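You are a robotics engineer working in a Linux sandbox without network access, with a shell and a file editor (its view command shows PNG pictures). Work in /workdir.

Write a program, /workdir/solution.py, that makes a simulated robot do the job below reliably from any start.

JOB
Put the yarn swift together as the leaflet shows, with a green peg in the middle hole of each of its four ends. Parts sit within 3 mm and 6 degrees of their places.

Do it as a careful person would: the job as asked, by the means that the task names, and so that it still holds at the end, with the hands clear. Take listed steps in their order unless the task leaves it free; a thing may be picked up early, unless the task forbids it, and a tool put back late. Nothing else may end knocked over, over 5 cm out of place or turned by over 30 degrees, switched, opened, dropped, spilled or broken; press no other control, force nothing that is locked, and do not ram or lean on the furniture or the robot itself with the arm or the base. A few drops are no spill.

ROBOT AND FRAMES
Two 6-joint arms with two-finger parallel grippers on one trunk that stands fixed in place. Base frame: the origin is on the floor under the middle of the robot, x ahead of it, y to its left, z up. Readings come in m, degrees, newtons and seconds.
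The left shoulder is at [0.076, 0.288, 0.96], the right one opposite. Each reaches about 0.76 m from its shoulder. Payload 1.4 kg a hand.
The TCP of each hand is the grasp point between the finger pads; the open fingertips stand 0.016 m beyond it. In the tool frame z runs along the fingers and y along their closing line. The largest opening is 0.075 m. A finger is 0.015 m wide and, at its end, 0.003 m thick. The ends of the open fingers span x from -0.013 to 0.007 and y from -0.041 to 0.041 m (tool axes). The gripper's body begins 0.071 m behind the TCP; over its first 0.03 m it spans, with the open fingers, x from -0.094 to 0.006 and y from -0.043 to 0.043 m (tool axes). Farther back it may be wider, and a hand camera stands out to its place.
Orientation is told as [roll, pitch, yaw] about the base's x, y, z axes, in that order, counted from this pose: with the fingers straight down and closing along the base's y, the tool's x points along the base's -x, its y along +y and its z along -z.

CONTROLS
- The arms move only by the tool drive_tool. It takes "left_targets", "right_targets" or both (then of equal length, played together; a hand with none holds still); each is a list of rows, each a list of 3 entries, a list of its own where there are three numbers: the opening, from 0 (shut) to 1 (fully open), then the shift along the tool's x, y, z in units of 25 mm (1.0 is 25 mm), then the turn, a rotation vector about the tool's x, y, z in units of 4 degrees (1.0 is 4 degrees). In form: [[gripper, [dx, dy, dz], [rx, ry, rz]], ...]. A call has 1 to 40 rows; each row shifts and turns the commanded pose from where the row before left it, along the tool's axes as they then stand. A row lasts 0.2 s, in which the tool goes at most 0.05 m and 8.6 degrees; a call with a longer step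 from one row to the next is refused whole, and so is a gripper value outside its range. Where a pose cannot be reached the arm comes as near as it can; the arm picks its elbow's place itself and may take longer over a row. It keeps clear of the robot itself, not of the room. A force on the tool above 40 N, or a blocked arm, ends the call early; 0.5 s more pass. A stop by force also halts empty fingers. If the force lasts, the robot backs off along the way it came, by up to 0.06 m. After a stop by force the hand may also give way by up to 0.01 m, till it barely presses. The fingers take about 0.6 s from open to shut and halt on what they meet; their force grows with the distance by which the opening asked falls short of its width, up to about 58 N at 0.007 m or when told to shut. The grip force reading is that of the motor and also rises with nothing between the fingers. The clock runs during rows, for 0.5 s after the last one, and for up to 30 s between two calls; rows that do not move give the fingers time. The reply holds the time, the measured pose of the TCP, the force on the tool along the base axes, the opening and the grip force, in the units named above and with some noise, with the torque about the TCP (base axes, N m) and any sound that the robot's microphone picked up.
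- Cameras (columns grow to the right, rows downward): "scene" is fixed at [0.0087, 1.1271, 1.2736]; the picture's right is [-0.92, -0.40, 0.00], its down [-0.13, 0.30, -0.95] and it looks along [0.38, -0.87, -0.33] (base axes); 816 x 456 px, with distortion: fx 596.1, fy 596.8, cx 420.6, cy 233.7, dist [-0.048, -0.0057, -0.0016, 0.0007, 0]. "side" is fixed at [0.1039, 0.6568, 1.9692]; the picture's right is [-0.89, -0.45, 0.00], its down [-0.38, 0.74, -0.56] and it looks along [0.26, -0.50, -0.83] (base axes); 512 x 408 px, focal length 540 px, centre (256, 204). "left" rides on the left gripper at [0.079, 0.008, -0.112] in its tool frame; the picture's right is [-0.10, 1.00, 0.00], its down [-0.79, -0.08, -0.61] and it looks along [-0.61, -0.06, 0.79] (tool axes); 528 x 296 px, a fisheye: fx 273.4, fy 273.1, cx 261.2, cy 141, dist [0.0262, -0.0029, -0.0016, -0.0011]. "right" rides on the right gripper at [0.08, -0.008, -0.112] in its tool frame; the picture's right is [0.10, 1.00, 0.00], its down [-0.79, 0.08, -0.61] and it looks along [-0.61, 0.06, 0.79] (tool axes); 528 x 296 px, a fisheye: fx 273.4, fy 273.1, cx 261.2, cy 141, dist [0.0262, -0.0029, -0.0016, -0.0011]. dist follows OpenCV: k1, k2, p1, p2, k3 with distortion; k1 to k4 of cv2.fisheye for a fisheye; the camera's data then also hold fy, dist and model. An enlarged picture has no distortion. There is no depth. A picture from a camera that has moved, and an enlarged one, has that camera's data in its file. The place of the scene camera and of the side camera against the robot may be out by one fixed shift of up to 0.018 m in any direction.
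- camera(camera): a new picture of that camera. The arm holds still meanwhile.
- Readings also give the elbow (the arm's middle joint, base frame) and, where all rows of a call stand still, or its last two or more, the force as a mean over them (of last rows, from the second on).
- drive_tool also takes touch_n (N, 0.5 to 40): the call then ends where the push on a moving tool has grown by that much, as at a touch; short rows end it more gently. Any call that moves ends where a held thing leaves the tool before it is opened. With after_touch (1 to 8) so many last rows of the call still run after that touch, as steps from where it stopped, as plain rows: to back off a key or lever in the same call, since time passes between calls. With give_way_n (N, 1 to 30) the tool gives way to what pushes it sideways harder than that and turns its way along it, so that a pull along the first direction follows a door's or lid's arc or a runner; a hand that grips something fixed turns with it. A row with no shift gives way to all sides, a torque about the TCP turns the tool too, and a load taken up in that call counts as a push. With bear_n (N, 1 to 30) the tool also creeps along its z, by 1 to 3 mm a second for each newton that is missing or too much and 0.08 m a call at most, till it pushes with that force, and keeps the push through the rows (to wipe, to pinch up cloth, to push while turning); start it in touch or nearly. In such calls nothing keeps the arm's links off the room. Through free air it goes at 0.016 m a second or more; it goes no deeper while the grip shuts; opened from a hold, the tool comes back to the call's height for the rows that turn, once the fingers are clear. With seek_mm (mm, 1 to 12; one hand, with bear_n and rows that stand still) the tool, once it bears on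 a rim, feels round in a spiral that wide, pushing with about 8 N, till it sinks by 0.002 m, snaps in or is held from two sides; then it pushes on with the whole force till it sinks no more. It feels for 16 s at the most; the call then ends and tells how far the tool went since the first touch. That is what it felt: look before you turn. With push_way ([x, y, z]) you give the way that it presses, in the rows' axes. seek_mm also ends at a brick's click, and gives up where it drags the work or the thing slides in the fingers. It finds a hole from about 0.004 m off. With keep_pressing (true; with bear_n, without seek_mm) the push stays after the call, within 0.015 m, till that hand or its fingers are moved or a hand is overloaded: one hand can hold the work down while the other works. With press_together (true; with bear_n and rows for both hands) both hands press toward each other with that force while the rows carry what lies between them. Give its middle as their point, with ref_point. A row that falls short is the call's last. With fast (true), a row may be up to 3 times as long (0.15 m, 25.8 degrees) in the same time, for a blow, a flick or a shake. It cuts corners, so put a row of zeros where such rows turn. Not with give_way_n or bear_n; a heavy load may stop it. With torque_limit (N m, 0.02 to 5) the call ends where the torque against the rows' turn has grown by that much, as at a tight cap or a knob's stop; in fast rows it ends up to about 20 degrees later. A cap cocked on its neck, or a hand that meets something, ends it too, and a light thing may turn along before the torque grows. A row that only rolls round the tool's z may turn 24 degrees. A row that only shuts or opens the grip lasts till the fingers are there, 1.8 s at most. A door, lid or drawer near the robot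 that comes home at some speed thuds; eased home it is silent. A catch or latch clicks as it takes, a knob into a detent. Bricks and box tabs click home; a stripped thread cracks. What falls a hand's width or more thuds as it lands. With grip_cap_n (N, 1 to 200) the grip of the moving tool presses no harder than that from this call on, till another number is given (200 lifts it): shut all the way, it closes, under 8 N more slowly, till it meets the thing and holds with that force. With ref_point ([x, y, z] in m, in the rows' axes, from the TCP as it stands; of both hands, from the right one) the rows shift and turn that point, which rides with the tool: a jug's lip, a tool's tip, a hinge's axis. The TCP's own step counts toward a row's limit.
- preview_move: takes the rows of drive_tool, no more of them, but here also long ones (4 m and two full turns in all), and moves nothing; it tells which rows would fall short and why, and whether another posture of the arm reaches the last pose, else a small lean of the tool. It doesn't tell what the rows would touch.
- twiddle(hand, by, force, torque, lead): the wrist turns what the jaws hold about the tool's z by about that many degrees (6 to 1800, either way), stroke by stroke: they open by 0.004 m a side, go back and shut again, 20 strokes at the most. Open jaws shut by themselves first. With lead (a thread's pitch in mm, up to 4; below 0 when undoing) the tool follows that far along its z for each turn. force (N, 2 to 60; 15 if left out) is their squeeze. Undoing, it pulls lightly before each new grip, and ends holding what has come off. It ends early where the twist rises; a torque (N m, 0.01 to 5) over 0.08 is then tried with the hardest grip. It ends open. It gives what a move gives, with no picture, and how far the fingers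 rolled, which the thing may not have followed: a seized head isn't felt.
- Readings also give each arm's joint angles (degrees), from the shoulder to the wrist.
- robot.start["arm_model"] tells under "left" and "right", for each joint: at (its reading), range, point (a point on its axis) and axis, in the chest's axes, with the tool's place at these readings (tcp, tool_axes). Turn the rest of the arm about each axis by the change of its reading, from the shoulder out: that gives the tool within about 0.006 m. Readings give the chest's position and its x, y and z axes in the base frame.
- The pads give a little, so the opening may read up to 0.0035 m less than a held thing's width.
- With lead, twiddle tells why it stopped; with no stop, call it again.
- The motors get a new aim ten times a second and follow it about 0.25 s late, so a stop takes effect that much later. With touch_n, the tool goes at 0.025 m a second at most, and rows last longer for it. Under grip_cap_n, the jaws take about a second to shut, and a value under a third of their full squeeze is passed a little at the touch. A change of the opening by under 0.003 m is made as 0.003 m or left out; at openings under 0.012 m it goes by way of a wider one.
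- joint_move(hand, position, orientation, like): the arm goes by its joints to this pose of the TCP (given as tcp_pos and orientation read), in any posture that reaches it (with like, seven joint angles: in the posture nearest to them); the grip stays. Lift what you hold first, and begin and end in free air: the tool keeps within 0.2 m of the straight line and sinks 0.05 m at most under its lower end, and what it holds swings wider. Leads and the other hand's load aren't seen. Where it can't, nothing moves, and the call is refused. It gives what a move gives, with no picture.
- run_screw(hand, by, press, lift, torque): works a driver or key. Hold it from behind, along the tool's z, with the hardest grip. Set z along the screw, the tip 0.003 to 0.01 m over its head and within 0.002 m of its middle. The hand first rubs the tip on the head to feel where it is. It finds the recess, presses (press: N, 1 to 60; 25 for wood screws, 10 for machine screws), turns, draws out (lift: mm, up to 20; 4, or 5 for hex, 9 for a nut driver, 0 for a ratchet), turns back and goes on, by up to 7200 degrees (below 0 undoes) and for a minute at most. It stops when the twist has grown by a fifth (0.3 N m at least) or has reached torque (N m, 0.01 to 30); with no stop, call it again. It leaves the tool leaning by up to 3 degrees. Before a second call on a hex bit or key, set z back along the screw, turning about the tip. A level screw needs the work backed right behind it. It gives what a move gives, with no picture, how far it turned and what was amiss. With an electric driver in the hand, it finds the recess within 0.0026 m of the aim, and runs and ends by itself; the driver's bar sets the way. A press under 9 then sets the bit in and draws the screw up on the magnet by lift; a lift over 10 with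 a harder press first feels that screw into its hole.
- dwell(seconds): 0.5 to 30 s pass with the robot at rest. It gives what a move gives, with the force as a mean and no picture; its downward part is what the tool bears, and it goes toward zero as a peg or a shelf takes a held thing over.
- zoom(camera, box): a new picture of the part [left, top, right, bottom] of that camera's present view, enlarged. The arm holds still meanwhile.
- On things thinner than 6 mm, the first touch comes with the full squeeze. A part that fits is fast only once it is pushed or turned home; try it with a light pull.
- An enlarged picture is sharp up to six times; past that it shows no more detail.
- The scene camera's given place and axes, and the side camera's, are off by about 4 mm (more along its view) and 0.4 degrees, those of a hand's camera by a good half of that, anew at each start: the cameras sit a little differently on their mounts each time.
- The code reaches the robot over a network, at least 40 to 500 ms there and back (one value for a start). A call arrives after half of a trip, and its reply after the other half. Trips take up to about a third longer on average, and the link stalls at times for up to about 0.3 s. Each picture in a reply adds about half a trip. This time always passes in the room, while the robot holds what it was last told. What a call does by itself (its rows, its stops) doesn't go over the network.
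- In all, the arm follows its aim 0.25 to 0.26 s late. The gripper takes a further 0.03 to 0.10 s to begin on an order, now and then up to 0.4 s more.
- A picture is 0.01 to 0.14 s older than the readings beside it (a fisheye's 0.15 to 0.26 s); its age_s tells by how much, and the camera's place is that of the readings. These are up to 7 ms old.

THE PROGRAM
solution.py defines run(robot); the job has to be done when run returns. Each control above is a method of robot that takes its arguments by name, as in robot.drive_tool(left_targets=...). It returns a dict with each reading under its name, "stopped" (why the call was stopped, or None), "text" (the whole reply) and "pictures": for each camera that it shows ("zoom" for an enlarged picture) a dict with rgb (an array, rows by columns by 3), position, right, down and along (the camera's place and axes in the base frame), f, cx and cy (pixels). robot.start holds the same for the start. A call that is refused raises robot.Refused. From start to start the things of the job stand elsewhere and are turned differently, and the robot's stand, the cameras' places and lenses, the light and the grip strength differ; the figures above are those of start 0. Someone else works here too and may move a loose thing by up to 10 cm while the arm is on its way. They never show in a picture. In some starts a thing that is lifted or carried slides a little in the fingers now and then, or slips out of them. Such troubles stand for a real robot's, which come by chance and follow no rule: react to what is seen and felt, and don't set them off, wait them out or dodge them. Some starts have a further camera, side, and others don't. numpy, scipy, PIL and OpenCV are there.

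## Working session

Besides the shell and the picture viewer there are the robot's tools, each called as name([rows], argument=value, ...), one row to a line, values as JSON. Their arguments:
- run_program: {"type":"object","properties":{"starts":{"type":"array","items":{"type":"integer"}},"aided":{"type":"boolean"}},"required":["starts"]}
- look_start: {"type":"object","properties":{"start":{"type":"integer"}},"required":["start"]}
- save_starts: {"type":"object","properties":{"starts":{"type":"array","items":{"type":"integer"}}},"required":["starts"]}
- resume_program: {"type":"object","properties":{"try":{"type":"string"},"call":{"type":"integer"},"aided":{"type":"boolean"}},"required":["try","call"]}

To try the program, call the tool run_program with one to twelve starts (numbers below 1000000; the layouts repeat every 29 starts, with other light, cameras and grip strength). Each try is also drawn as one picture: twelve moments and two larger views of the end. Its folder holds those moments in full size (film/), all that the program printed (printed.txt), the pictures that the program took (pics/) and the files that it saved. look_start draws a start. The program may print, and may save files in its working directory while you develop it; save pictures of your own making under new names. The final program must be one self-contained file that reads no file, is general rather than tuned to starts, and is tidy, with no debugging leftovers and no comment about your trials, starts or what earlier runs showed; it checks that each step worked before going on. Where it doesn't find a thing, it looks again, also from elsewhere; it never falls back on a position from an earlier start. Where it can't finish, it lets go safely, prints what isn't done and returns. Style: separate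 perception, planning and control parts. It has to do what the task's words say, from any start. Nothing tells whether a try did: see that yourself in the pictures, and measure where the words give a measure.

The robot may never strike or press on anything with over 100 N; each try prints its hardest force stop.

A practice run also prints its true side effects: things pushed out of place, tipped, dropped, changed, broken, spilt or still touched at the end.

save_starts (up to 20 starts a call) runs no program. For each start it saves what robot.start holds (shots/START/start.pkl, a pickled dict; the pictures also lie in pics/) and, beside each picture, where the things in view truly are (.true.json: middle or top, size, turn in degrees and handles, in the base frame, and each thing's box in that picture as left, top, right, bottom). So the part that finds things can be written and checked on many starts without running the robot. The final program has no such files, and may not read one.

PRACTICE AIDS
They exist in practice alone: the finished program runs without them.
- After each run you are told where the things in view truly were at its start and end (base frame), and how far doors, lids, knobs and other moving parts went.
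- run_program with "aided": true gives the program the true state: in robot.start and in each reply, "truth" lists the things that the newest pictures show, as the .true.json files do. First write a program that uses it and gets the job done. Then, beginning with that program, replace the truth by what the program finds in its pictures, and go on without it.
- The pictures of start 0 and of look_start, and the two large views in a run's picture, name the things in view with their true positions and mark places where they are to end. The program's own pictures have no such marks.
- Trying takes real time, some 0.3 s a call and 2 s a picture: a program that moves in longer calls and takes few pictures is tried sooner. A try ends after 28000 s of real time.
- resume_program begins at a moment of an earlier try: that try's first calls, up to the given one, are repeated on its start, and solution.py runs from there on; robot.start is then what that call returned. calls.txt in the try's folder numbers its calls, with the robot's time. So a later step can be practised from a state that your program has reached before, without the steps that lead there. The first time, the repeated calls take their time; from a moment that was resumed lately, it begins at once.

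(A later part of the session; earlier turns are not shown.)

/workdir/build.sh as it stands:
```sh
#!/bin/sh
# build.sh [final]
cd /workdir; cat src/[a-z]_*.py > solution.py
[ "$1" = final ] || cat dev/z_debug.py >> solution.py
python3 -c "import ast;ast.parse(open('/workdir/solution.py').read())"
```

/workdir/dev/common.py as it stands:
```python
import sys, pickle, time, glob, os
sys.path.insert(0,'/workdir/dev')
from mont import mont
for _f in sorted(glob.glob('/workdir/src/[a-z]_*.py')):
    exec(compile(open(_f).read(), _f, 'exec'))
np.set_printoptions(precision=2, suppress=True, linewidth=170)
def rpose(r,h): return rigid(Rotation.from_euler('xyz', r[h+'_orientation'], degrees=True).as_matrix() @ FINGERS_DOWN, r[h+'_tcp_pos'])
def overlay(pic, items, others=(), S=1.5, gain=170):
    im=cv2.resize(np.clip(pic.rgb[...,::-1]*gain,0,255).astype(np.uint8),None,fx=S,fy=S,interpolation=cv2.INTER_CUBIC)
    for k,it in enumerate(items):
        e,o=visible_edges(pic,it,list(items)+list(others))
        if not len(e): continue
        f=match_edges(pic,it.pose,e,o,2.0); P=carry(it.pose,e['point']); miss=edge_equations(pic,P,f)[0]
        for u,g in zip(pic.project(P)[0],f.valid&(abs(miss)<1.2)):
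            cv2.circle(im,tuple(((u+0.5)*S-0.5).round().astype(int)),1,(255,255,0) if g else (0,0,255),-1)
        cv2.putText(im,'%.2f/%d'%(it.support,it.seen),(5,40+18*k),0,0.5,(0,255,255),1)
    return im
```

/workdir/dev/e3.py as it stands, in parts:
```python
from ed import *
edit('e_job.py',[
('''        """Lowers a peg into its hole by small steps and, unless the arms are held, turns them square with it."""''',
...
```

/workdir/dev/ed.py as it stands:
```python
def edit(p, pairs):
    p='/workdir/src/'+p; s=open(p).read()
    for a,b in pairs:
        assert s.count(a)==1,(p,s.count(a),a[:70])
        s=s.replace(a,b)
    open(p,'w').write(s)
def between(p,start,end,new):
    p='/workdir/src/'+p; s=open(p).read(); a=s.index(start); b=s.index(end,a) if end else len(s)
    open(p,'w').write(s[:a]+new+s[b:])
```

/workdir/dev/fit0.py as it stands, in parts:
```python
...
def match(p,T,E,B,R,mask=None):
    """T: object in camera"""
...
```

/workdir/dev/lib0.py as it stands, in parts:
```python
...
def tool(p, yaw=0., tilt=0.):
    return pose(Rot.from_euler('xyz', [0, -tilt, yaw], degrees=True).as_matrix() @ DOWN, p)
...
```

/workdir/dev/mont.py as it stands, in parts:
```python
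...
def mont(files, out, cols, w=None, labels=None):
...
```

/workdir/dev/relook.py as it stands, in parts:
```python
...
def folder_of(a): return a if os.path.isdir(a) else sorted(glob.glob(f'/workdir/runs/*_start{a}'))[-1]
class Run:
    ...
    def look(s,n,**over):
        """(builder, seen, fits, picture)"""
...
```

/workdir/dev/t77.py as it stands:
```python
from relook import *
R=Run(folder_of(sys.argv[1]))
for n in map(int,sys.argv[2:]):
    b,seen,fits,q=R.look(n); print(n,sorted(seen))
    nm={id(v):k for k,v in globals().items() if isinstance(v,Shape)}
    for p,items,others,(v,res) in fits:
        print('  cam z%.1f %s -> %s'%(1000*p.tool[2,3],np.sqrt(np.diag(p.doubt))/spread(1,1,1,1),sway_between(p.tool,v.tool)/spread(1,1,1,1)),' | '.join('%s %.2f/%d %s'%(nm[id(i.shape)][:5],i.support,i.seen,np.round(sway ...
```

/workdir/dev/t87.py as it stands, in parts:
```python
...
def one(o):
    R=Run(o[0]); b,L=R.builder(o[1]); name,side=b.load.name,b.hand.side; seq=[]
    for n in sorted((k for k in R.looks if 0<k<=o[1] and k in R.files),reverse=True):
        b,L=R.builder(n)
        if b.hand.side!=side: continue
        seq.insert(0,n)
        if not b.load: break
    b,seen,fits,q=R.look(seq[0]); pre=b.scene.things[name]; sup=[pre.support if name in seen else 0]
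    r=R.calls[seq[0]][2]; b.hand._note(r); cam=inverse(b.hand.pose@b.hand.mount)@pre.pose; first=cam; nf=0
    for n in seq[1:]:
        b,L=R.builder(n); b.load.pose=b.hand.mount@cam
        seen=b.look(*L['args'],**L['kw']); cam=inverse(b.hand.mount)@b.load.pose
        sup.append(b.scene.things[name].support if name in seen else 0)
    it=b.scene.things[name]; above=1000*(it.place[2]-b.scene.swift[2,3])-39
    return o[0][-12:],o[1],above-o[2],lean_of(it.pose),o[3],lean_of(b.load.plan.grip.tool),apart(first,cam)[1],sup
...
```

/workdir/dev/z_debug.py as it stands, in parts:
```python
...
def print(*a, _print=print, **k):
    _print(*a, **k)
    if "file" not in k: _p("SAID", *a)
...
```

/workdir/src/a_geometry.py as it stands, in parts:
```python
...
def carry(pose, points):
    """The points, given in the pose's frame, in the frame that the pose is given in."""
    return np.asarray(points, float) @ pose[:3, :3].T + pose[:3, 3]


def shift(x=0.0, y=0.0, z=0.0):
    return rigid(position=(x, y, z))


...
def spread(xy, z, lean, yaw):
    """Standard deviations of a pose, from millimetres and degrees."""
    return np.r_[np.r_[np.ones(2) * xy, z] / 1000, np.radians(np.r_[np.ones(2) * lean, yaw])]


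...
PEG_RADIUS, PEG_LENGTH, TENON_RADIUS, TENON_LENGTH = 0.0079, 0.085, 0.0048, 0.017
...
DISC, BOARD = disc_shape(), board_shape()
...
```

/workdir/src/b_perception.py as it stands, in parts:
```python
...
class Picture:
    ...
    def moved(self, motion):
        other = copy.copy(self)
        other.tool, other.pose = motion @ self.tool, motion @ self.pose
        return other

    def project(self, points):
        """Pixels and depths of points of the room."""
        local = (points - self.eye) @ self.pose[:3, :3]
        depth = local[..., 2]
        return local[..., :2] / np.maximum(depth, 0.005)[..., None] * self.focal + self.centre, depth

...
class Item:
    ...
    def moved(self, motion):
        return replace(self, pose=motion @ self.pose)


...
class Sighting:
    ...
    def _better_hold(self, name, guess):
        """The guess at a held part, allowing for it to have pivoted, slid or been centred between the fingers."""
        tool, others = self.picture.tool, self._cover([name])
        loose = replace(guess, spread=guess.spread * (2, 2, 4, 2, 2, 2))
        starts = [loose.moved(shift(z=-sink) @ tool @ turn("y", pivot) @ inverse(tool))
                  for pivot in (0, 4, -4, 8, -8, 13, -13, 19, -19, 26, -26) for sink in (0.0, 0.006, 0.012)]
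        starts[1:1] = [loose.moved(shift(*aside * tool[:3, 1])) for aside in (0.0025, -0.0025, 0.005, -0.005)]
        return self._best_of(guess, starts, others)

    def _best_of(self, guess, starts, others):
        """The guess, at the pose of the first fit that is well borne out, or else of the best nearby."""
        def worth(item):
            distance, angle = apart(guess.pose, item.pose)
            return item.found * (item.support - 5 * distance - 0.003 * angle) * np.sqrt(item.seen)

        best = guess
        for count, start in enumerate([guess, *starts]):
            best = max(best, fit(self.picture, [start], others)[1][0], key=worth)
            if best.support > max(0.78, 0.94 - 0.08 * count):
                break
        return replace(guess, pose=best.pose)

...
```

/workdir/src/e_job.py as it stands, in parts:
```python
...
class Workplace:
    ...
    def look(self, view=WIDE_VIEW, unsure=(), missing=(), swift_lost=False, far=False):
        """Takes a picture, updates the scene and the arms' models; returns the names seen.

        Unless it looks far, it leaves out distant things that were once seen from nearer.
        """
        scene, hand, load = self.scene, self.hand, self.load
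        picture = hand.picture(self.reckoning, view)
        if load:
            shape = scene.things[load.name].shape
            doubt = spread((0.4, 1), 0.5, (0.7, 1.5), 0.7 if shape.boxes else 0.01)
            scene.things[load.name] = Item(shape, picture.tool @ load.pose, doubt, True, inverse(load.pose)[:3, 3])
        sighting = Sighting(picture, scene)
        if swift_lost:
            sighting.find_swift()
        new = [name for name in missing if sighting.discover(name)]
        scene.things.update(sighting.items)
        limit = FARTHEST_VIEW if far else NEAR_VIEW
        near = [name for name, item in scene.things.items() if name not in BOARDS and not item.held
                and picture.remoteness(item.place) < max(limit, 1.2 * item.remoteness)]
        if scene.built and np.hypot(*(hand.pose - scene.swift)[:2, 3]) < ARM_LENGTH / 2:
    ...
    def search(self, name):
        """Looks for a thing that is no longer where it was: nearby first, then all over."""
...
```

```bash
cd /workdir/dev; cat z_debug.py; cat t84.py
```

```text
# ---- development tracing (not part of the final program)
import pickle as _pickle, time as _time, traceback as _tb, io as _io, base64 as _b64, zlib as _zl
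_LOG = open("trace.txt", "w")
_REC, _LOOKS = [], {}
_STATE = dict(call=0, t=0.0, last={})
def _p(*a): print(*a, file=_LOG, flush=True)
def _f(v, n=1): return "[" + " ".join(f"{x:.{n}f}" for x in np.ravel(v)) + "]"
def _d(a, b):
    e = untwist(inverse(a) @ b); return _f(e[:3] * 1000) + _f(np.degrees(e[3:]))
class _Robot:
    def __init__(self, robot): self._r, self.start, self.Refused = robot, robot.start, robot.Refused
    def __getattr__(self, name):
        def call(**kw):
            r = getattr(self._r, name)(**kw)
            _STATE["call"] += 1; _STATE["t"] = r.get("time_s", _STATE["t"]); _STATE["last"] = r
            keep = {k: v for k, v in r.items() if k not in ("pictures", "text", "arm_model")}
            keep["pictures"] = {c: {k: v for k, v in p.items() if k != "rgb"} for c, p in (r.get("pictures") or {}).items()}
            _REC.append((name, kw, keep))
            for line in r.get("text", "").splitlines():
                if "sound" in line or "heard" in line or "stopped" in line or "short" in line: _p("   !!", _STATE["call"], line[:200])
            return r
        return call
def _dumps(obj):
    names = {id(v): k for k, v in globals().items() if isinstance(v, Shape) or isinstance(v, type) and v.__module__ == Shape.__module__}
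    class P(_pickle.Pickler):
        def persistent_id(s, o): return "robot" if isinstance(o, _Robot) else names.get(id(o))
    f = _io.BytesIO(); P(f, 4).dump(obj); return _zl.compress(f.getvalue())
def _loads(blob, robot):
    class U(_pickle.Unpickler):
        def persistent_load(s, k): return robot if k == "robot" else globals()[k]
    return U(_io.BytesIO(_zl.decompress(blob))).load()
def _wrap(cls, name, before=None, after=None):
    inner = getattr(cls, name)
    def outer(self, *a, **k):
        if before: before(self, *a, **k)
        out = inner(self, *a, **k)
        if after: after(self, out, *a, **k)
        return out
    setattr(cls, name, outer)
_SHORT = {"one board": "B1", "other board": "B2", "base": "ba", "cross foot": "ft", "lower arm": "lo", "upper arm": "up", "disc": "di",
          "first peg": "p1", "second peg": "p2", "third peg": "p3", "fourth peg": "p4"}
_TRUE = {"base": "swift base", "cross foot": "dark cross foot", "disc": "bearing disc", "lower arm": "swift arm", "upper arm": "swift arm"}
def _off(name, item):
    c = [t["centre"][:2] for t in _STATE["last"].get("truth") or [] if t["name"].endswith(_TRUE.get(name) or ("yarn peg" if "peg" in name else "board"))]
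    return min((item.place[:2] - np.array(x) for x in c), key=np.linalg.norm) * 1000 if c else None
def _mis(self, step):
    m = Misfit.of(self.scene.things[step.name], self.seat(step))
    return f"h{1000 * m.height:.1f} m{_f(1000 * (turn('z', 180 - yaw_of(self.hand.pose))[:2, :2] @ m.miss))} l{m.lean:.1f} t{m.twist:.1f}"
def _looked(self, seen, *a, **k):
    th, step = self.scene.things, _STATE.get("step")
    if self.load and step and self.load.name != step.name: step = _STATE.get("steps", {}).get(self.load.name, step)
    s = " ".join(f"{_SHORT.get(n, n)}{min(99, th[n].support * 100):.0f}" for n in th if n in seen)
    offs = [o for o in (_off(n, th[n]) for n in seen) if o is not None]
    if offs: s += " W" + _f(np.median(offs, axis=0), 0)
    if step and step.name in seen and self.scene.swift is not None:
        if self.load or k.get("unsure"): s += " " + _mis(self, step)
        if self.load and step.name in PEGS: s += f" above{1000 * Misfit.of(th[step.name], self.level_seat(step)).height:.1f}"
        if self.load and apart(self.load.pose, inverse(self.load.plan.grip.tool))[1] > 2.5: s += " hand" + _d(inverse(self.load.plan.grip.tool), self.load.pose)
        if not self.load and not k.get("unsure") and "plan" in _STATE: s += " grasp" + _d(th[step.name].pose, self.hand.pose @ inverse(_STATE["plan"].grip.tool))
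    if self.load and getattr(self.load, "slopes", None) and self.load.name in PEGS:
        s += " dt" + _f([np.degrees((v - self.load.slopes[n]) @ th[n].pose[:3, 0]) if n in seen else 9 for n, v in self.scene.slopes().items()], 2)
    if "lower arm" in self.scene.built and abs(self.scene.spin) > 1: s += f" spin{self.scene.spin:.1f}"
    if k.get("swift_lost"): s += " SWIFT" + _f(self.scene.swift[:2, 3], 3) + f"y{yaw_of(self.scene.swift):.0f}"
    if k.get("missing"):
        s += "\n      " + " ".join(f"{_SHORT[n]}{_f(th[n].place, 3)}y{yaw_of(th[n].pose):.0f}l{lean_of(th[n].pose):.1f}" for n in k["missing"] if n in th)
    _p(f"  #{_STATE['call']} {self.hand.side[0]} {s}")
def _looking(self, *a, **k): _LOOKS[_STATE["call"] + 1] = _dumps((self, a, k, _STATE.get("step")))
_wrap(Workplace, "look", before=_looking, after=_looked)
def _taking(self, step, plan, *a, **k):
    _STATE["plan"], name = plan, step.name
    _STATE.setdefault("steps", {})[name] = step
    _p(f"TAKE {name} #{_STATE['call']} t={_STATE['t']} {plan.arm.side} tilt {lean_of(plan.grip.tool):.0f} x{plan.grip.tool[0,3]*1000:.0f} spins {plan.spin} {plan.seat_spin} cost {plan.cost:.0f} at {_f(self.scene.things[name].place, 3)}")
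_wrap(Builder, "take", before=_taking)
def _performing(self, step):
    _STATE.update(step=step); _STATE.pop("plan", None)
    if step.name not in self.scene.built:
        _LOOKS[-_STATE["call"]] = _dumps((self, (), {}, step))
        _p(f"STEP {step.name} #{_STATE['call']} seat {_f(self.seat(step)[:3,3],3)} yaw {yaw_of(self.seat(step)):.0f} errors", *[_f(a.errors[:6]) + _f(a.errors[9:12], 0) for a in self.arms])
_wrap(Builder, "perform", before=_performing)
for _n in ("search", "search_swift", "survey", "dive", "sink", "plug_in", "let_go", "recover", "lose", "drag", "set_down", "steady", "put_back", "ease_off"):
    _wrap(Builder, _n, before=lambda self, *a, _n=_n, **k: _p("   >", _n, *[_f(1000 * (x[:3, 3] if x.ndim == 2 else x)) if isinstance(x, np.ndarray) else _f(1000 * x.way) + _f(lean_of(x.tool)) if isinstance(x, Drag) else f"{x.arm.side} tilt {lean_of(x.grip.tool):.0f} spin {x.spin}" if isinstance(x, Transfer) else x for x in a if not isinstance(x, Step)]))
_wrap(Hand, "stir", after=lambda self, out, r: _p(f"    stir {1000 * r:.1f}"))
_wrap(Hand, "press", after=lambda self, out, point, force: _p(f"    press {force:.0f}"))
_wrap(Hand, "nudge", after=lambda self, out, *a, **k: _p(f"     nudge err{_f((self.pose - a[0])[:3, 3] * 1000)} lag{_f(self.lag[:3] * 1000)} F{_f(_STATE['last'][self.side + '_force'], 0)} w{self.opening*1000:.1f}"))
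_wrap(Hand, "shut_softly", after=lambda self, out: _p(f"     jaw soft -> {self.opening*1000:.1f}"))
_wrap(Hand, "set_opening", after=lambda self, out, o: _p(f"     jaw {o*1000:.0f} -> {self.opening*1000:.1f}"))
def print(*a, _print=print, **k):
    _print(*a, **k)
    if "file" not in k: _p("SAID", *a)
_run, _RESUME = run, None
def run(robot):
    t0 = _time.time(); wrapped = _Robot(robot)
    if _RESUME:
        state = _loads(_b64.b64decode(_RESUME), wrapped)[0]
        Builder.__init__ = lambda self, robot: vars(self).update(vars(state))
        vars(state).setdefault("helper", None); vars(state.scene).setdefault("other_hand", [])
        if hasattr(state, "steps") and isinstance(state.steps[0].handles[0], str):
            by = {s.name: s for s in state.steps}
            for s in state.steps: s.handles = tuple(by[n] for n in s.handles)
    try: _run(wrapped)
    except Exception:
        _p(_tb.format_exc()); raise
    finally:
        _p(f"END real {_time.time() - t0:.0f}s cpu {_time.process_time():.0f}s calls {_STATE['call']}")
        _pickle.dump(dict(start=robot.start, calls=_REC, looks=_LOOKS), open("rec.pkl", "wb"))
"""collects hovering-peg looks with truth: t84.py RUN... -> hover.pkl (folder, call, true height of the shoulder over the seat, true tilt)"""
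from relook import *
import re
out=[]
for f in sorted(sum([glob.glob(f'/workdir/runs/{a}_start*') for a in sys.argv[1:]],[])):
    try: R=Run(f)
    except Exception: continue
    L=open(f+'/trace.txt').read().split('\n'); take=None
    for i,l in enumerate(L):
        if l.startswith('   > plug_in'):
            ms=[re.match(r'  #(\d+) .* h(-?[\d.]+) m\S+ \S+ l([\d.]+).* above(-?[\d.]+)',x) for x in L[i+1:i+6]]
            ms=[m for m in ms if m and float(m[2])>17.5]
            if len(ms)<2: continue
            m=ms[1]; n=int(m[1])
            T=[t for t in R.truth(n) if 'yarn peg' in t['name'] and 0.835<t['centre'][2]<0.87]
            if len(T)==1 and n in R.files: out.append((f,n,1000*T[0]['centre'][2]-821.5,T[0]['tilt'],float(m[4]),float(m[3])))
pickle.dump(out,open('hover.pkl','wb'))
d=np.array([o[4]-o[2] for o in out]); print(len(out),d.mean(),d.std(),np.percentile(d,[1,5,25,50,75,95,99]))
for o in out:
    if abs(o[4]-o[2]-np.median(d))>1.6 or o[3]>=3: print(o[0][-12:],o[1:])
```

```bash
cd /workdir; grep -n "TAKE second\|TAKE first\|TAKE third\|TAKE fourth" runs/055_start132/trace.txt; awk '/#26[0-9] |#27[0-9] |#28[0-9] |#29[0-5] /' runs/055_start132/trace.txt | cut -c1-200
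```

```text
155:TAKE third peg #158 t=277.6 right tilt 28 x0 spins 15 330 cost 4 at [0.407 -0.205 0.764]
188:TAKE fourth peg #192 t=356.0 right tilt 35 x0 spins 315 240 cost 6 at [0.306 -0.205 0.764]
198:TAKE third peg #202 t=376.9 left tilt 10 x0 spins 255 255 cost 0 at [0.362 0.119 0.788]
243:TAKE first peg #247 t=448.5 right tilt 28 x0 spins 0 225 cost 4 at [0.406 -0.306 0.764]
265:TAKE fourth peg #269 t=481.7 left tilt 35 x0 spins 120 120 cost 2 at [0.258 0.014 0.788]
306:TAKE second peg #310 t=549.1 right tilt 10 x0 spins 0 300 cost 1 at [0.305 -0.306 0.764]
316:TAKE third peg #320 t=567.1 left tilt 10 x0 spins 270 270 cost 0 at [0.364 0.119 0.788]
  #260 r p155 p286 W[3 -1] grasp[-5.8 0.3 -2.5][0.2 -0.3 -0.2]
  #262 r p193 W[2 -2] grasp[3.0 -0.2 63.2][-0.0 -0.2 0.0]
  #264 r p194 p289 W[1 -1] grasp[3.2 -0.6 0.4][-0.1 0.6 0.1]
  #266 r p288 W[2 0]
  #269 r p198 W[1 -1] h10.8 m[-57.6 -322.1] l0.0 t0.0 above12.0 dt[9.00 9.00]
TAKE fourth peg #269 t=481.7 left tilt 35 x0 spins 120 120 cost 2 at [0.258 0.014 0.788]
  #272 l p497 ft99 up99 ba78 lo99 W[1 -0]
  #274 l p499 ft96 up99 ba79 lo99 W[2 0]
  #276 l p490 ft85 up97 ba94 lo97 W[2 0]
  #279 l p490 ft85 up96 ba97 lo98 W[2 0] h0.1 m[0.0 0.0] l0.8 t0.0 above0.1 dt[0.00 -0.03]
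  #282 r p194 p389 up99 lo83 W[2 0] h42.7 m[1.3 0.6] l0.6 t0.0 above42.2 dt[0.62 0.09]
  #283 r p198 up99 W[2 0] h42.6 m[1.5 0.7] l0.7 t0.0 above42.2 dt[9.00 -0.09]
  #285 r p191 up99 W[2 -0] h20.1 m[0.1 2.6] l0.3 t0.0 above20.0 dt[9.00 -0.12]
  #287 r p183 up99 W[2 -0] h20.4 m[0.2 -0.3] l0.4 t0.0 above20.3 dt[9.00 -0.19]
  #289 r p192 up99 W[2 -0] h16.4 m[-1.2 0.0] l0.2 t0.0 above16.0 dt[9.00 -0.05]
  #291 r p189 up99 W[1 1] h16.0 m[0.3 -0.8] l0.3 t0.0 above15.7 dt[9.00 -0.07]
  #293 r p197 up97 W[2 0] h14.9 m[0.1 0.2] l0.2 t0.0 above14.6 dt[9.00 -0.08]
  #295 r p197 up99 W[1 0] h13.1 m[0.2 -0.3] l0.4 t0.0 above12.8 dt[9.00 -0.12]
```

```bash
cd /workdir/dev; python3 t87.py 055_start132
```

```text
2 mean -3.73 sd 2.13 [-5.9 -5.8 -5.6 -4.8 -3.7 -2.7 -1.8 -1.6 -1.6] lean err 1.26
10.0 1 -1.60 0.00 sup pre/first/last [0.93 0.89 0.92]
28.0 1 -5.86 0.00 sup pre/first/last [0.62 0.81 0.65]
055_start132 285 err-5.9 lean2.9/1 t28 jump3.4 [0.62 0.81 0.97 0.55 0.65]
055_start132 336 err-1.6 lean0.4/1 t10 jump0.6 [0.93 0.89 0.93 0.97 0.92]
```

```bash
cd /workdir/dev; python3 relook.py s132 264 266 269 282 283 285
```

```text
264 ['first peg', 'second peg'] 1 0.90/222 0.83/57
266 ['first peg', 'second peg'] 15 0.53/224 | 0.41/222 | 0.43/72 | 0.54/106 | 0.71/211 0.54/107 | 0.53/224
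269 ['first peg'] 3 0.98/132 | 0.98/133 1.00/24 | 0.98/133
282 ['first peg', 'lower arm', 'third peg', 'upper arm'] 3 1.00/134 | 1.00/134 0.90/164 0.46/38 1.00/210 0.00/0 0.15/37 0.81/169 | 1.00/134 0.91/164 1.00/210 0.83/169
283 ['first peg', 'upper arm'] 3 0.92/134 | 0.95/134 | 0.94/134 1.00/124
285 ['first peg', 'upper arm'] 4 0.89/134 | 0.89/134 | 0.89/134 0.00/4 1.00/158 | 0.89/134 1.00/158
```

View /workdir/dev/m1.png

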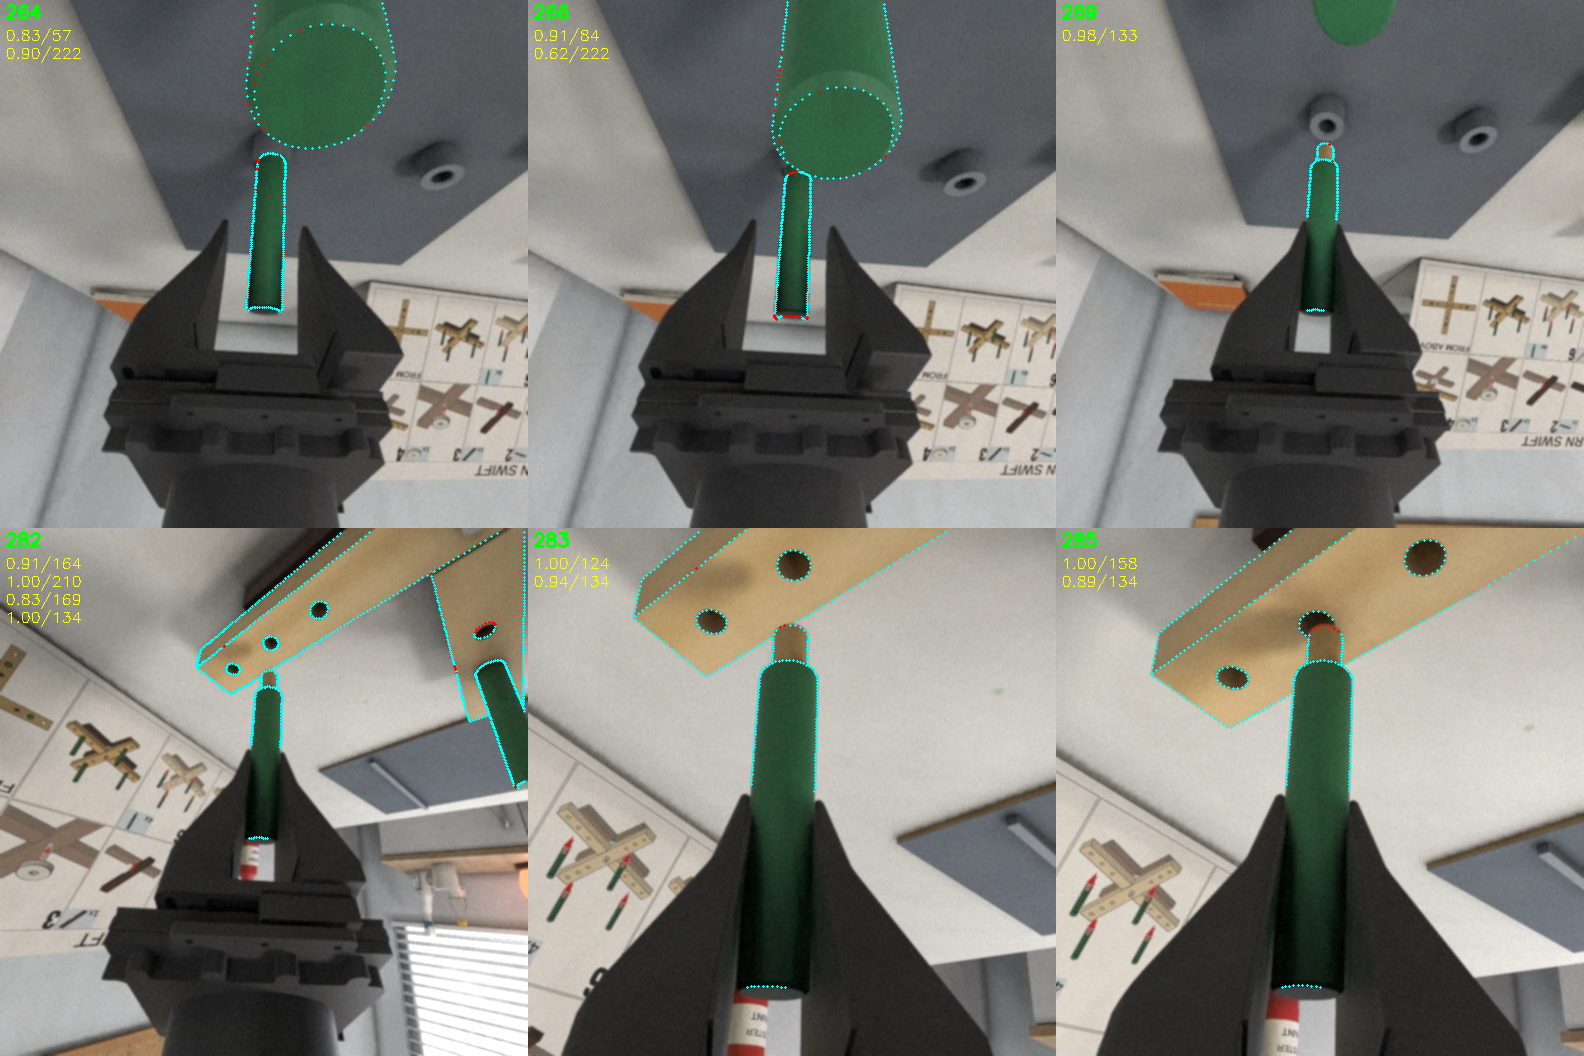

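```bash
cd /workdir/dev; python3 t77.py 132 264 266
```

```text
264 ['first peg', 'second peg']
  cam z815.9 [3.47 3.06 1.59 0.29 0.2  0.39] -> [ 0.33  0.09 -0.11  0.03 -0.05  0.01] SEATE 0.90/222 [-0.7  0.1 -0.1 -0.4 -0.2 -0. ] | SEATE 0.83/57 [-0.2 -0.3  0.1 -0.1  0.4 -0. ]
266 ['first peg', 'second peg']
  cam z815.3 [3.44 3.03 0.72 0.28 0.18 0.39] -> [-0.22 -0.17  0.14  0.02 -0.01 -0.01] SEATE 0.74/222 [ 0.4  0.5 -0.  -0.4 -0.  -0. ]
  cam z815.3 [3.44 3.03 0.72 0.28 0.18 0.39] -> [ 0.93  0.32  0.6   0.02 -0.01  0.04] SEATE 0.79/222 [-2.8 -0.8 -0.2 -0.3 -1.5 -0. ]
  cam z815.3 [3.44 3.03 0.72 0.28 0.18 0.39] -> [ 0.32  0.09 -0.29  0.01  0.    0.02] SEATE 0.62/222 [-1.3 -0.8  0.  -0.3 -0.4  0. ] | SEATE 0.91/84 [ 0.7  0.6  0.1  0.1  0.1 -0. ]
  cam z809.3 [3.44 3.03 0.72 0.28 0.18 0.39] -> [ 0.73 -0.15  0.33  0.02 -0.02  0.03] SEATE 0.62/171 [-1.6  0.5 -0.1 -0.3 -0.2  0. ]
  cam z809.3 [3.44 3.03 0.72 0.28 0.18 0.39] -> [ 2.06  0.36  0.53  0.02 -0.03  0.09] SEATE 0.65/189 [-4.5 -1.  -0.2 -0.3 -0.3 -0. ]
  cam z809.3 [3.44 3.03 0.72 0.28 0.18 0.39] -> [-0.1  -0.07  0.14  0.01  0.   -0.  ] SEATE 0.28/94 [ 0.2  0.2 -0.  -0.2  0.2  0. ]
  cam z809.3 [3.44 3.03 0.72 0.28 0.18 0.39] -> [ 0.66  1.06  0.19  0.15 -0.    0.01] SEATE 0.25/180 [-1.6 -2.6 -0.1 -2.7  0.1 -0. ]
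  cam z809.3 [3.44 3.03 0.72 0.28 0.18 0.39] -> [ 1.31  0.26  0.66  0.03 -0.04  0.06] SEATE 0.64/171 [-4.5 -1.  -0.2 -0.3 -0.3  0. ] | SEATE 0.31/92 [ 1.5  0.3 -0.  -0.3  0.3  0. ]
  cam z809.3 [3.44 3.03 0.72 0.28 0.18 0.39] -> [ 1.9   0.35  0.57  0.02 -0.03  0.08] SEATE 0.64/184 [-4.3 -0.9 -0.2 -0.3 -0.4  0. ]
  cam z821.3 [3.44 3.03 0.72 0.28 0.18 0.39] -> [-0.79 -0.22 -0.29  0.02  0.02 -0.04] SEATE 0.53/224 [ 1.7  0.5  0.1 -0.3  0.2  0. ]
  cam z821.3 [3.44 3.03 0.72 0.28 0.18 0.39] -> [ 1.54  0.11 -0.38  0.02  0.02  0.07] SEATE 0.41/222 [-3.4 -0.5  0.1 -0.4  0.5  0. ]
  cam z821.3 [3.44 3.03 0.72 0.28 0.18 0.39] -> [-0.19 -0.15 -0.28 -0.01 -0.01 -0.01] SEATE 0.43/72 [ 0.5  0.5  0.1  0.2 -0.3  0. ]
  cam z821.3 [3.44 3.03 0.72 0.28 0.18 0.39] -> [ 0.01  0.2   0.14  0.02  0.01 -0.  ] SEATE 0.54/106 [-0.1 -0.5 -0.1 -0.4 -0.3 -0. ]
  cam z821.3 [3.44 3.03 0.72 0.28 0.18 0.39] -> [-1.38 -0.06 -0.01  0.03  0.05 -0.07] SEATE 0.71/211 [ 4.5  0.8  0.1 -0.3 -0.9  0. ] | SEATE 0.54/107 [-1.5 -0.6 -0.1 -0.4 -0.3 -0. ]
  cam z821.3 [3.44 3.03 0.72 0.28 0.18 0.39] -> [-0.79 -0.22 -0.29  0.02  0.02 -0.04] SEATE 0.53/224 [ 1.7  0.5  0.1 -0.3  0.2  0. ]
```

```bash
cd /workdir/dev; cat > t88.py <<'EOF'
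from relook import *
R=Run(folder_of(sys.argv[1])); ims=[]
for n in map(int,sys.argv[3:]):
    b,seen,fits,q=R.look(n); it=b.scene.things[sys.argv[2]+' peg']
    others=[v for k,v in b.scene.things.items() if v is not it and v.shape is not BOARD]
    im=overlay(q,[it],others,S=4); raw=cv2.resize(cv2.imread(R.files[n]),None,fx=4,fy=4,interpolation=cv2.INTER_CUBIC)
    for z in (PEG_LENGTH,0):
        c=(q.project(carry(it.pose,[(0,0,z)]))[0][0]*4).astype(int)
        for I in (im,np.clip((raw/255.)**0.6*255,0,255).astype(np.uint8)): ims.append(cv2.getRectSubPix(I,(300,240),(float(c[0]),float(c[1]))))
mont(ims,'/workdir/dev/m1.png',4)
EOF
python3 t88.py 132 first 264 266 269
```

```text
(no output)
```

View /workdir/dev/m1.png

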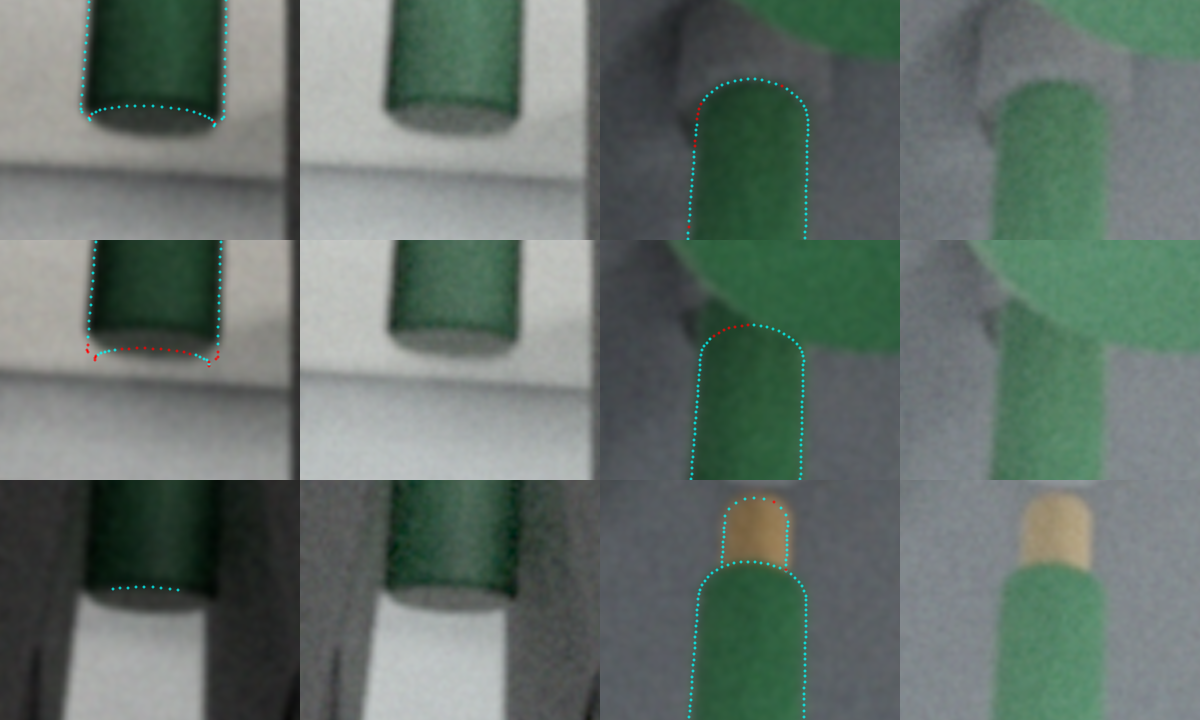

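```bash
cd /workdir; cp -r src bak/src_16; python3 - <<'EOF'
import sys; sys.path.insert(0,'dev')
from ed import *
edit('b_perception.py',[("""        starts[1:1] = [loose.moved(shift(*aside * tool[:3, 1])) for aside in (0.0025, -0.0025, 0.005, -0.005)]
""","""        starts[1:1] = [loose.moved(shift(*step * tool[:3, axis])) for step in (0.0025, -0.0025, 0.005, -0.005) for axis in (1, 0)]
"""),("max(0.78, 0.94 - 0.08 * count)","max(0.78, 0.94 - 0.02 * count)")])
EOF
./build.sh; cd dev; time python3 t87.py
```

```text
219 mean -0.32 sd 0.75 [-4.5 -2.6 -1.4 -0.7 -0.3  0.1  0.7  1.2  1.8] lean err 0.44
10.0 5 -1.19 0.47 sup pre/first/last [0.97 0.93 0.92]
20.0 89 -0.41 0.60 sup pre/first/last [0.94 0.97 0.95]
28.0 51 -0.30 0.87 sup pre/first/last [0.94 0.98 0.95]
35.0 37 -0.05 0.60 sup pre/first/last [0.91 0.93 0.94]
42.0 34 -0.31 0.94 sup pre/first/last [0.99 0.98 0.97]
58.0 3 -0.25 0.37 sup pre/first/last [0.7  0.88 0.95]
/046_start60 216 err-4.5 lean0.3/1 t28 jump0.1 [0.97 0.97 1.   0.99 1.  ]
/046_start60 462 err-4.1 lean0.4/1 t42 jump1.1 [0.98 0.96 1.   0.96 0.98]
/046_start60 508 err-2.7 lean0.3/1 t42 jump0.4 [1.   0.99 0.94 0.98 0.94 0.95]
/046_start64 451 err0.3 lean0.5/1 t58 jump3.6 [0.7  0.65 0.98 0.99 0.99 0.97 1.   0.97]
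/046_start70 154 err1.8 lean2.4/1 t35 jump2.6 [0.97 0.92 0.9  0.89 0.87]
/049_start65 735 err-0.5 lean0.5/2 t58 jump1.5 [0.69 0.99 0.95 0.97 0.94 0.95 0.94 0.93 0.96 0.93 0.96 0.93 0.95 0.95 0.94 0.95 0.88 0.91]
/049_start90 215 err1.8 lean0.2/1 t28 jump0.4 [0.96 0.99 0.98 0.92 0.91]
055_start132 285 err-2.2 lean3.2/1 t28 jump3.7 [0.62 0.98 1.   0.97 0.98]
real	3m37.652s
user	7m0.062s
sys	0m1.800s
```

```bash
cd /workdir; python3 - <<'EOF'
import glob,re,collections
S={"base":"ba","cross foot":"ft","lower arm":"lo","upper arm":"up","disc":"di","first peg":"p1","second peg":"p2","third peg":"p3","fourth peg":"p4"}
D=collections.defaultdict(list)
for f in sorted(glob.glob('runs/05[0-5]_*/trace.txt')):
    L=open(f).read().split('\n'); name=None
    for i,l in enumerate(L):
        m=re.match(r'TAKE (.*?) #',l)
        if m: name=m[1]; last=None
        elif name and l.startswith('  #'): last=l
        elif name and last and (l.startswith('     jaw 0') or l.startswith('     jaw soft')):
            m=re.search(' '+S[name]+r'(\d\d)',last); D[S[name][0]+('s' if 'soft' in l else '')].append((int(m[1]) if m else 0,f[5:-10],last.split()[0])); name=None
for k,v in D.items(): print(k,len(v),'unseen',sum(x[0]==0 for x in v),'weak',[x for x in v if 0<x[0]<78][:12])
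EOF
```

```text
f 36 unseen 0 weak []
d 46 unseen 1 weak [(70, '050_start102', '#93'), (72, '050_start102', '#112'), (73, '050_start92', '#104'), (58, '050_start98', '#120'), (76, '054_start92', '#126'), (67, '055_start127', '#177'), (65, '055_start130', '#72')]
l 36 unseen 0 weak []
u 36 unseen 0 weak []
p 187 unseen 2 weak [(67, '050_start102', '#265'), (75, '050_start96', '#368'), (72, '050_start98', '#331'), (73, '050_start99', '#394'), (70, '055_start126', '#411')]
b 30 unseen 0 weak []
ps 76 unseen 0 weak [(68, '054_start121', '#261'), (70, '055_start128', '#237')]
```

```bash
cd /workdir; python3 - <<'EOF'
import sys; sys.path.insert(0,'dev')
from ed import *
edit('e_job.py',[("""            doubt = spread((0.4, 1), 0.5, (0.7, 1.5), 0.7 if shape.boxes else 0.01)
""","""            doubt = spread((0.4, 1), 0.5, (0.7, 1.5), 0.7 if shape.boxes else 0.01)
            if hasattr(load, "test"): doubt = load.test
""")])
EOF
./build.sh; cd dev; sed -e 's/b.load.pose=b.hand.mount@cam$/b.load.pose=b.hand.mount@cam; b.load.test=spread(*eval(os.environ["A" if n==seq[1] else "B"]),0.01)/' t87.py > t89.py; (A="(2,1),1.5,(0.7,0.5)" B="(0.4,1),0.5,(0.7,1.5)" python3 t89.py; A="(2,1),1.5,(0.7,0.5)" B="(0.5,1),0.5,(0.7,0.5)" python3 t89.py) 2>&1 | cut -c1-150
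```

```text
219 mean -0.41 sd 0.79 [-4.7 -3.4 -1.6 -0.8 -0.4  0.1  0.6  1.1  1.6] lean err 0.47
10.0 5 -0.82 0.88 sup pre/first/last [0.97 0.93 0.9 ]
20.0 89 -0.48 0.68 sup pre/first/last [0.94 0.97 0.95]
28.0 51 -0.38 0.87 sup pre/first/last [0.94 0.98 0.96]
35.0 37 -0.29 0.77 sup pre/first/last [0.91 0.94 0.95]
42.0 34 -0.33 0.94 sup pre/first/last [0.99 0.98 0.97]
58.0 3 -0.24 0.37 sup pre/first/last [0.7  1.   0.94]
/046_start60 216 err-4.7 lean0.1/1 t28 jump0.5 [0.97 0.97 1.   0.99 1.  ]
/046_start60 462 err-4.1 lean0.4/1 t42 jump1.1 [0.98 0.98 1.   0.96 0.98]
/046_start60 508 err-2.8 lean0.3/1 t42 jump0.5 [1.   0.99 0.98 0.99 1.   0.98]
/046_start64 451 err0.3 lean0.4/1 t58 jump3.7 [0.7  0.99 0.98 0.99 0.99 0.97 1.   0.96]
/049_start65 735 err-0.5 lean0.5/2 t58 jump1.4 [0.69 0.99 0.95 0.96 0.94 0.94 0.93 0.93 0.96 0.93 0.95 0.95 0.94 0.95 0.93 0.94 0.87 0.91]
/049_start90 215 err1.6 lean0.3/1 t28 jump0.5 [0.96 0.99 0.98 0.95 0.97]
050_start101 202 err-2.9 lean1.2/1 t35 jump0.9 [0.86 0.97 1.   1.   0.93]
/050_start97 219 err-3.4 lean3.1/0 t20 jump2.8 [0.88 0.86 0.98 0.87 0.99]
055_start132 285 err-0.9 lean0.9/1 t28 jump1.3 [0.62 0.99 1.   1.   0.97]
219 mean -0.39 sd 0.79 [-4.7 -3.  -1.5 -0.8 -0.4  0.1  0.6  1.1  1.7] lean err 0.45
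10.0 5 -0.82 0.79 sup pre/first/last [0.97 0.93 0.9 ]
20.0 89 -0.46 0.64 sup pre/first/last [0.94 0.97 0.95]
28.0 51 -0.38 0.86 sup pre/first/last [0.94 0.98 0.96]
35.0 37 -0.26 0.85 sup pre/first/last [0.91 0.94 0.96]
42.0 34 -0.32 0.93 sup pre/first/last [0.99 0.98 0.97]
58.0 3 -0.30 0.30 sup pre/first/last [0.7  1.   0.95]
/046_start60 216 err-4.7 lean0.1/1 t28 jump0.5 [0.97 0.97 0.99 0.99 1.  ]
/046_start60 462 err-4.0 lean0.1/1 t42 jump0.8 [0.98 0.98 1.   0.95 0.98]
/046_start60 508 err-2.8 lean0.1/1 t42 jump0.4 [1.   0.99 1.   0.99 0.95 0.98]
/046_start64 451 err0.1 lean2.2/1 t58 jump1.8 [0.7  0.99 0.95 0.98 0.97 0.98 0.99 0.98]
/049_start65 735 err-0.5 lean0.5/2 t58 jump1.4 [0.69 0.99 0.95 0.97 0.94 0.94 0.93 0.93 0.95 0.94 0.96 0.94 0.94 0.95 0.93 0.96 0.87 0.91]
/049_start90 215 err1.7 lean0.2/1 t28 jump0.5 [0.96 0.99 0.98 0.94 0.92]
050_start101 202 err-3.0 lean1.5/1 t35 jump0.7 [0.86 0.97 0.87 1.   0.93]
/050_start97 219 err-2.8 lean2.1/0 t20 jump1.9 [0.88 0.86 0.99 0.93 0.98]
055_start132 285 err-0.8 lean0.9/1 t28 jump1.3 [0.62 0.99 1.   1.   0.95]
```

```bash
cd /workdir; python3 - <<'EOF'
import sys; sys.path.insert(0,'dev')
from ed import *
edit('e_job.py',[("""            if hasattr(load, "test"): doubt = load.test
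""","")])
EOF
python3 - <<'EOF'
import glob,re
tot=0
for f in sorted(glob.glob('/workdir/runs/04[6-9]_*/trace.txt')+glob.glob('/workdir/runs/05[0-5]_*/trace.txt')):
    L=open(f).read().split('\n')
    for i,l in enumerate(L):
        if l.startswith('   > plug_in'):
            seq=[]
            for x in L[i+1:]:
                if x.startswith('   >') or x.startswith('SAID'): break
                m=re.match(r'  #(\d+) .* h(-?[\d.]+) m.* above(-?[\d.]+)',x)
                if m: seq.append((int(m[1]),float(m[2]),float(m[3])))
            tot+=1
            st=[s for s in seq if 11<s[1]<24 and s[1]-s[2]>0.9]
            if len(st)>=3 or len(seq)>24: print(f[14:-10],seq[0][0],len(seq),' '.join('%.1f(%.1f)'%(s[1],s[1]-s[2]) for s in st[:14]))
print(tot)
EOF
```

```text
046_start35 224 15 15.9(0.9) 15.9(1.6) 15.9(1.3)
046_start60 267 80 19.1(1.1) 19.9(1.0) 20.6(0.9) 20.0(1.1) 19.8(1.0) 20.3(1.1) 19.6(1.1) 22.6(0.9) 20.9(1.2) 20.5(1.2) 19.7(1.1) 19.8(1.0) 20.3(1.0) 19.4(1.0)
046_start68 245 18 18.2(1.0) 17.1(1.1) 17.2(1.0)
049_start65 328 44 
049_start65 554 26 21.8(1.0) 19.8(1.0)
049_start65 733 36 16.8(1.1) 16.9(2.4) 16.9(1.0) 16.8(1.7)
049_start89 245 25 17.8(0.9) 17.8(0.9) 17.9(1.7) 17.9(1.5) 17.8(2.1) 17.8(0.9) 17.8(1.4) 16.6(1.0)
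049_start90 253 22 16.0(0.9) 15.9(2.1) 15.9(1.5) 15.9(1.5)
049_start90 386 33 20.8(1.1)
050_start100 208 26 17.0(1.3) 16.9(1.2) 16.8(1.4) 16.9(1.5) 16.9(1.5) 16.8(1.3) 16.8(2.7) 16.8(1.7) 16.8(0.9)
050_start103 254 30 18.0(3.4) 17.6(1.6) 18.1(2.4) 18.0(2.1) 18.1(3.9) 17.1(2.7) 18.1(1.5)
050_start104 277 25 
050_start87 400 80 11.2(2.4) 12.8(2.5) 13.6(2.5) 15.0(2.6) 16.4(2.5) 18.9(2.4) 20.5(2.3) 21.4(2.3) 20.7(2.4) 21.7(2.3) 20.6(2.2) 23.3(2.3) 22.5(2.3) 20.5(2.4)
050_start87 592 8 21.8(2.3) 15.6(2.5) 18.1(2.3) 21.7(2.3) 19.5(2.3) 22.3(2.2)
050_start87 619 80 22.0(2.4) 21.8(2.4) 21.9(2.4) 20.7(2.3) 22.3(2.3) 20.3(2.2) 21.0(2.3) 21.0(2.4) 21.6(2.4) 23.2(2.5) 22.3(2.4) 22.4(2.4) 22.5(2.3) 22.9(2.3)
050_start87 797 80 21.8(2.4) 22.4(2.3) 21.8(2.3) 21.3(2.3) 20.6(2.2) 20.0(2.3) 22.2(2.2) 20.2(2.3) 23.2(2.2) 19.8(2.3) 22.2(2.3) 21.3(2.3) 20.6(2.2) 21.1(2.2)
050_start87 963 80 23.8(2.4) 22.4(2.1) 21.7(2.3) 20.7(2.3) 21.2(2.2) 20.8(2.2) 20.9(2.1) 21.2(2.1) 20.3(2.2) 19.9(2.2) 21.2(2.2) 21.8(2.1) 20.8(2.2) 20.4(2.2)
050_start87 1129 80 21.3(2.4) 22.0(2.2) 21.4(2.2) 22.1(1.9) 22.5(2.2) 20.8(2.2) 20.3(2.2) 22.5(2.2) 21.8(2.1) 19.4(2.2) 20.3(2.2) 21.1(2.2) 22.6(2.4) 19.6(2.0)
050_start87 1295 80 21.6(2.4) 22.0(2.3) 21.8(2.3) 21.1(2.2) 20.5(2.2) 22.8(2.1) 21.4(2.3) 21.2(2.1) 20.3(2.2) 20.8(2.2) 21.7(2.2) 21.6(2.1) 22.3(2.2) 19.8(2.2)
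050_start87 1461 80 21.4(2.3) 21.8(2.3) 20.7(2.2) 21.6(2.2) 20.6(2.2) 21.0(2.1) 21.9(2.1) 21.3(2.1) 20.2(2.0) 21.4(2.1) 20.8(2.1) 21.2(2.2) 21.4(2.1) 20.7(2.2)
050_start92 413 31 
050_start99 410 29 
054_start105 183 29 
054_start105 395 33 
055_start126 261 61 14.1(1.0) 14.1(1.0) 14.1(0.9) 14.1(0.9) 14.1(1.2) 14.2(1.2) 14.1(1.1) 14.0(1.1) 14.5(1.3) 14.1(1.2) 14.4(1.2) 14.1(1.2) 14.4(1.3) 14.2(1.1)
055_start126 499 39 16.9(1.5) 20.2(1.6)
055_start127 336 17 17.0(1.0) 17.0(1.4) 17.1(1.2)
055_start131 241 44 13.8(1.2) 14.0(1.1) 13.9(1.0) 13.9(1.3) 13.9(2.7) 13.9(1.6) 14.2(3.4) 14.0(3.0) 13.9(2.1) 14.0(2.8) 13.9(3.0) 13.9(2.3) 14.0(3.2) 14.0(3.2)
278
```

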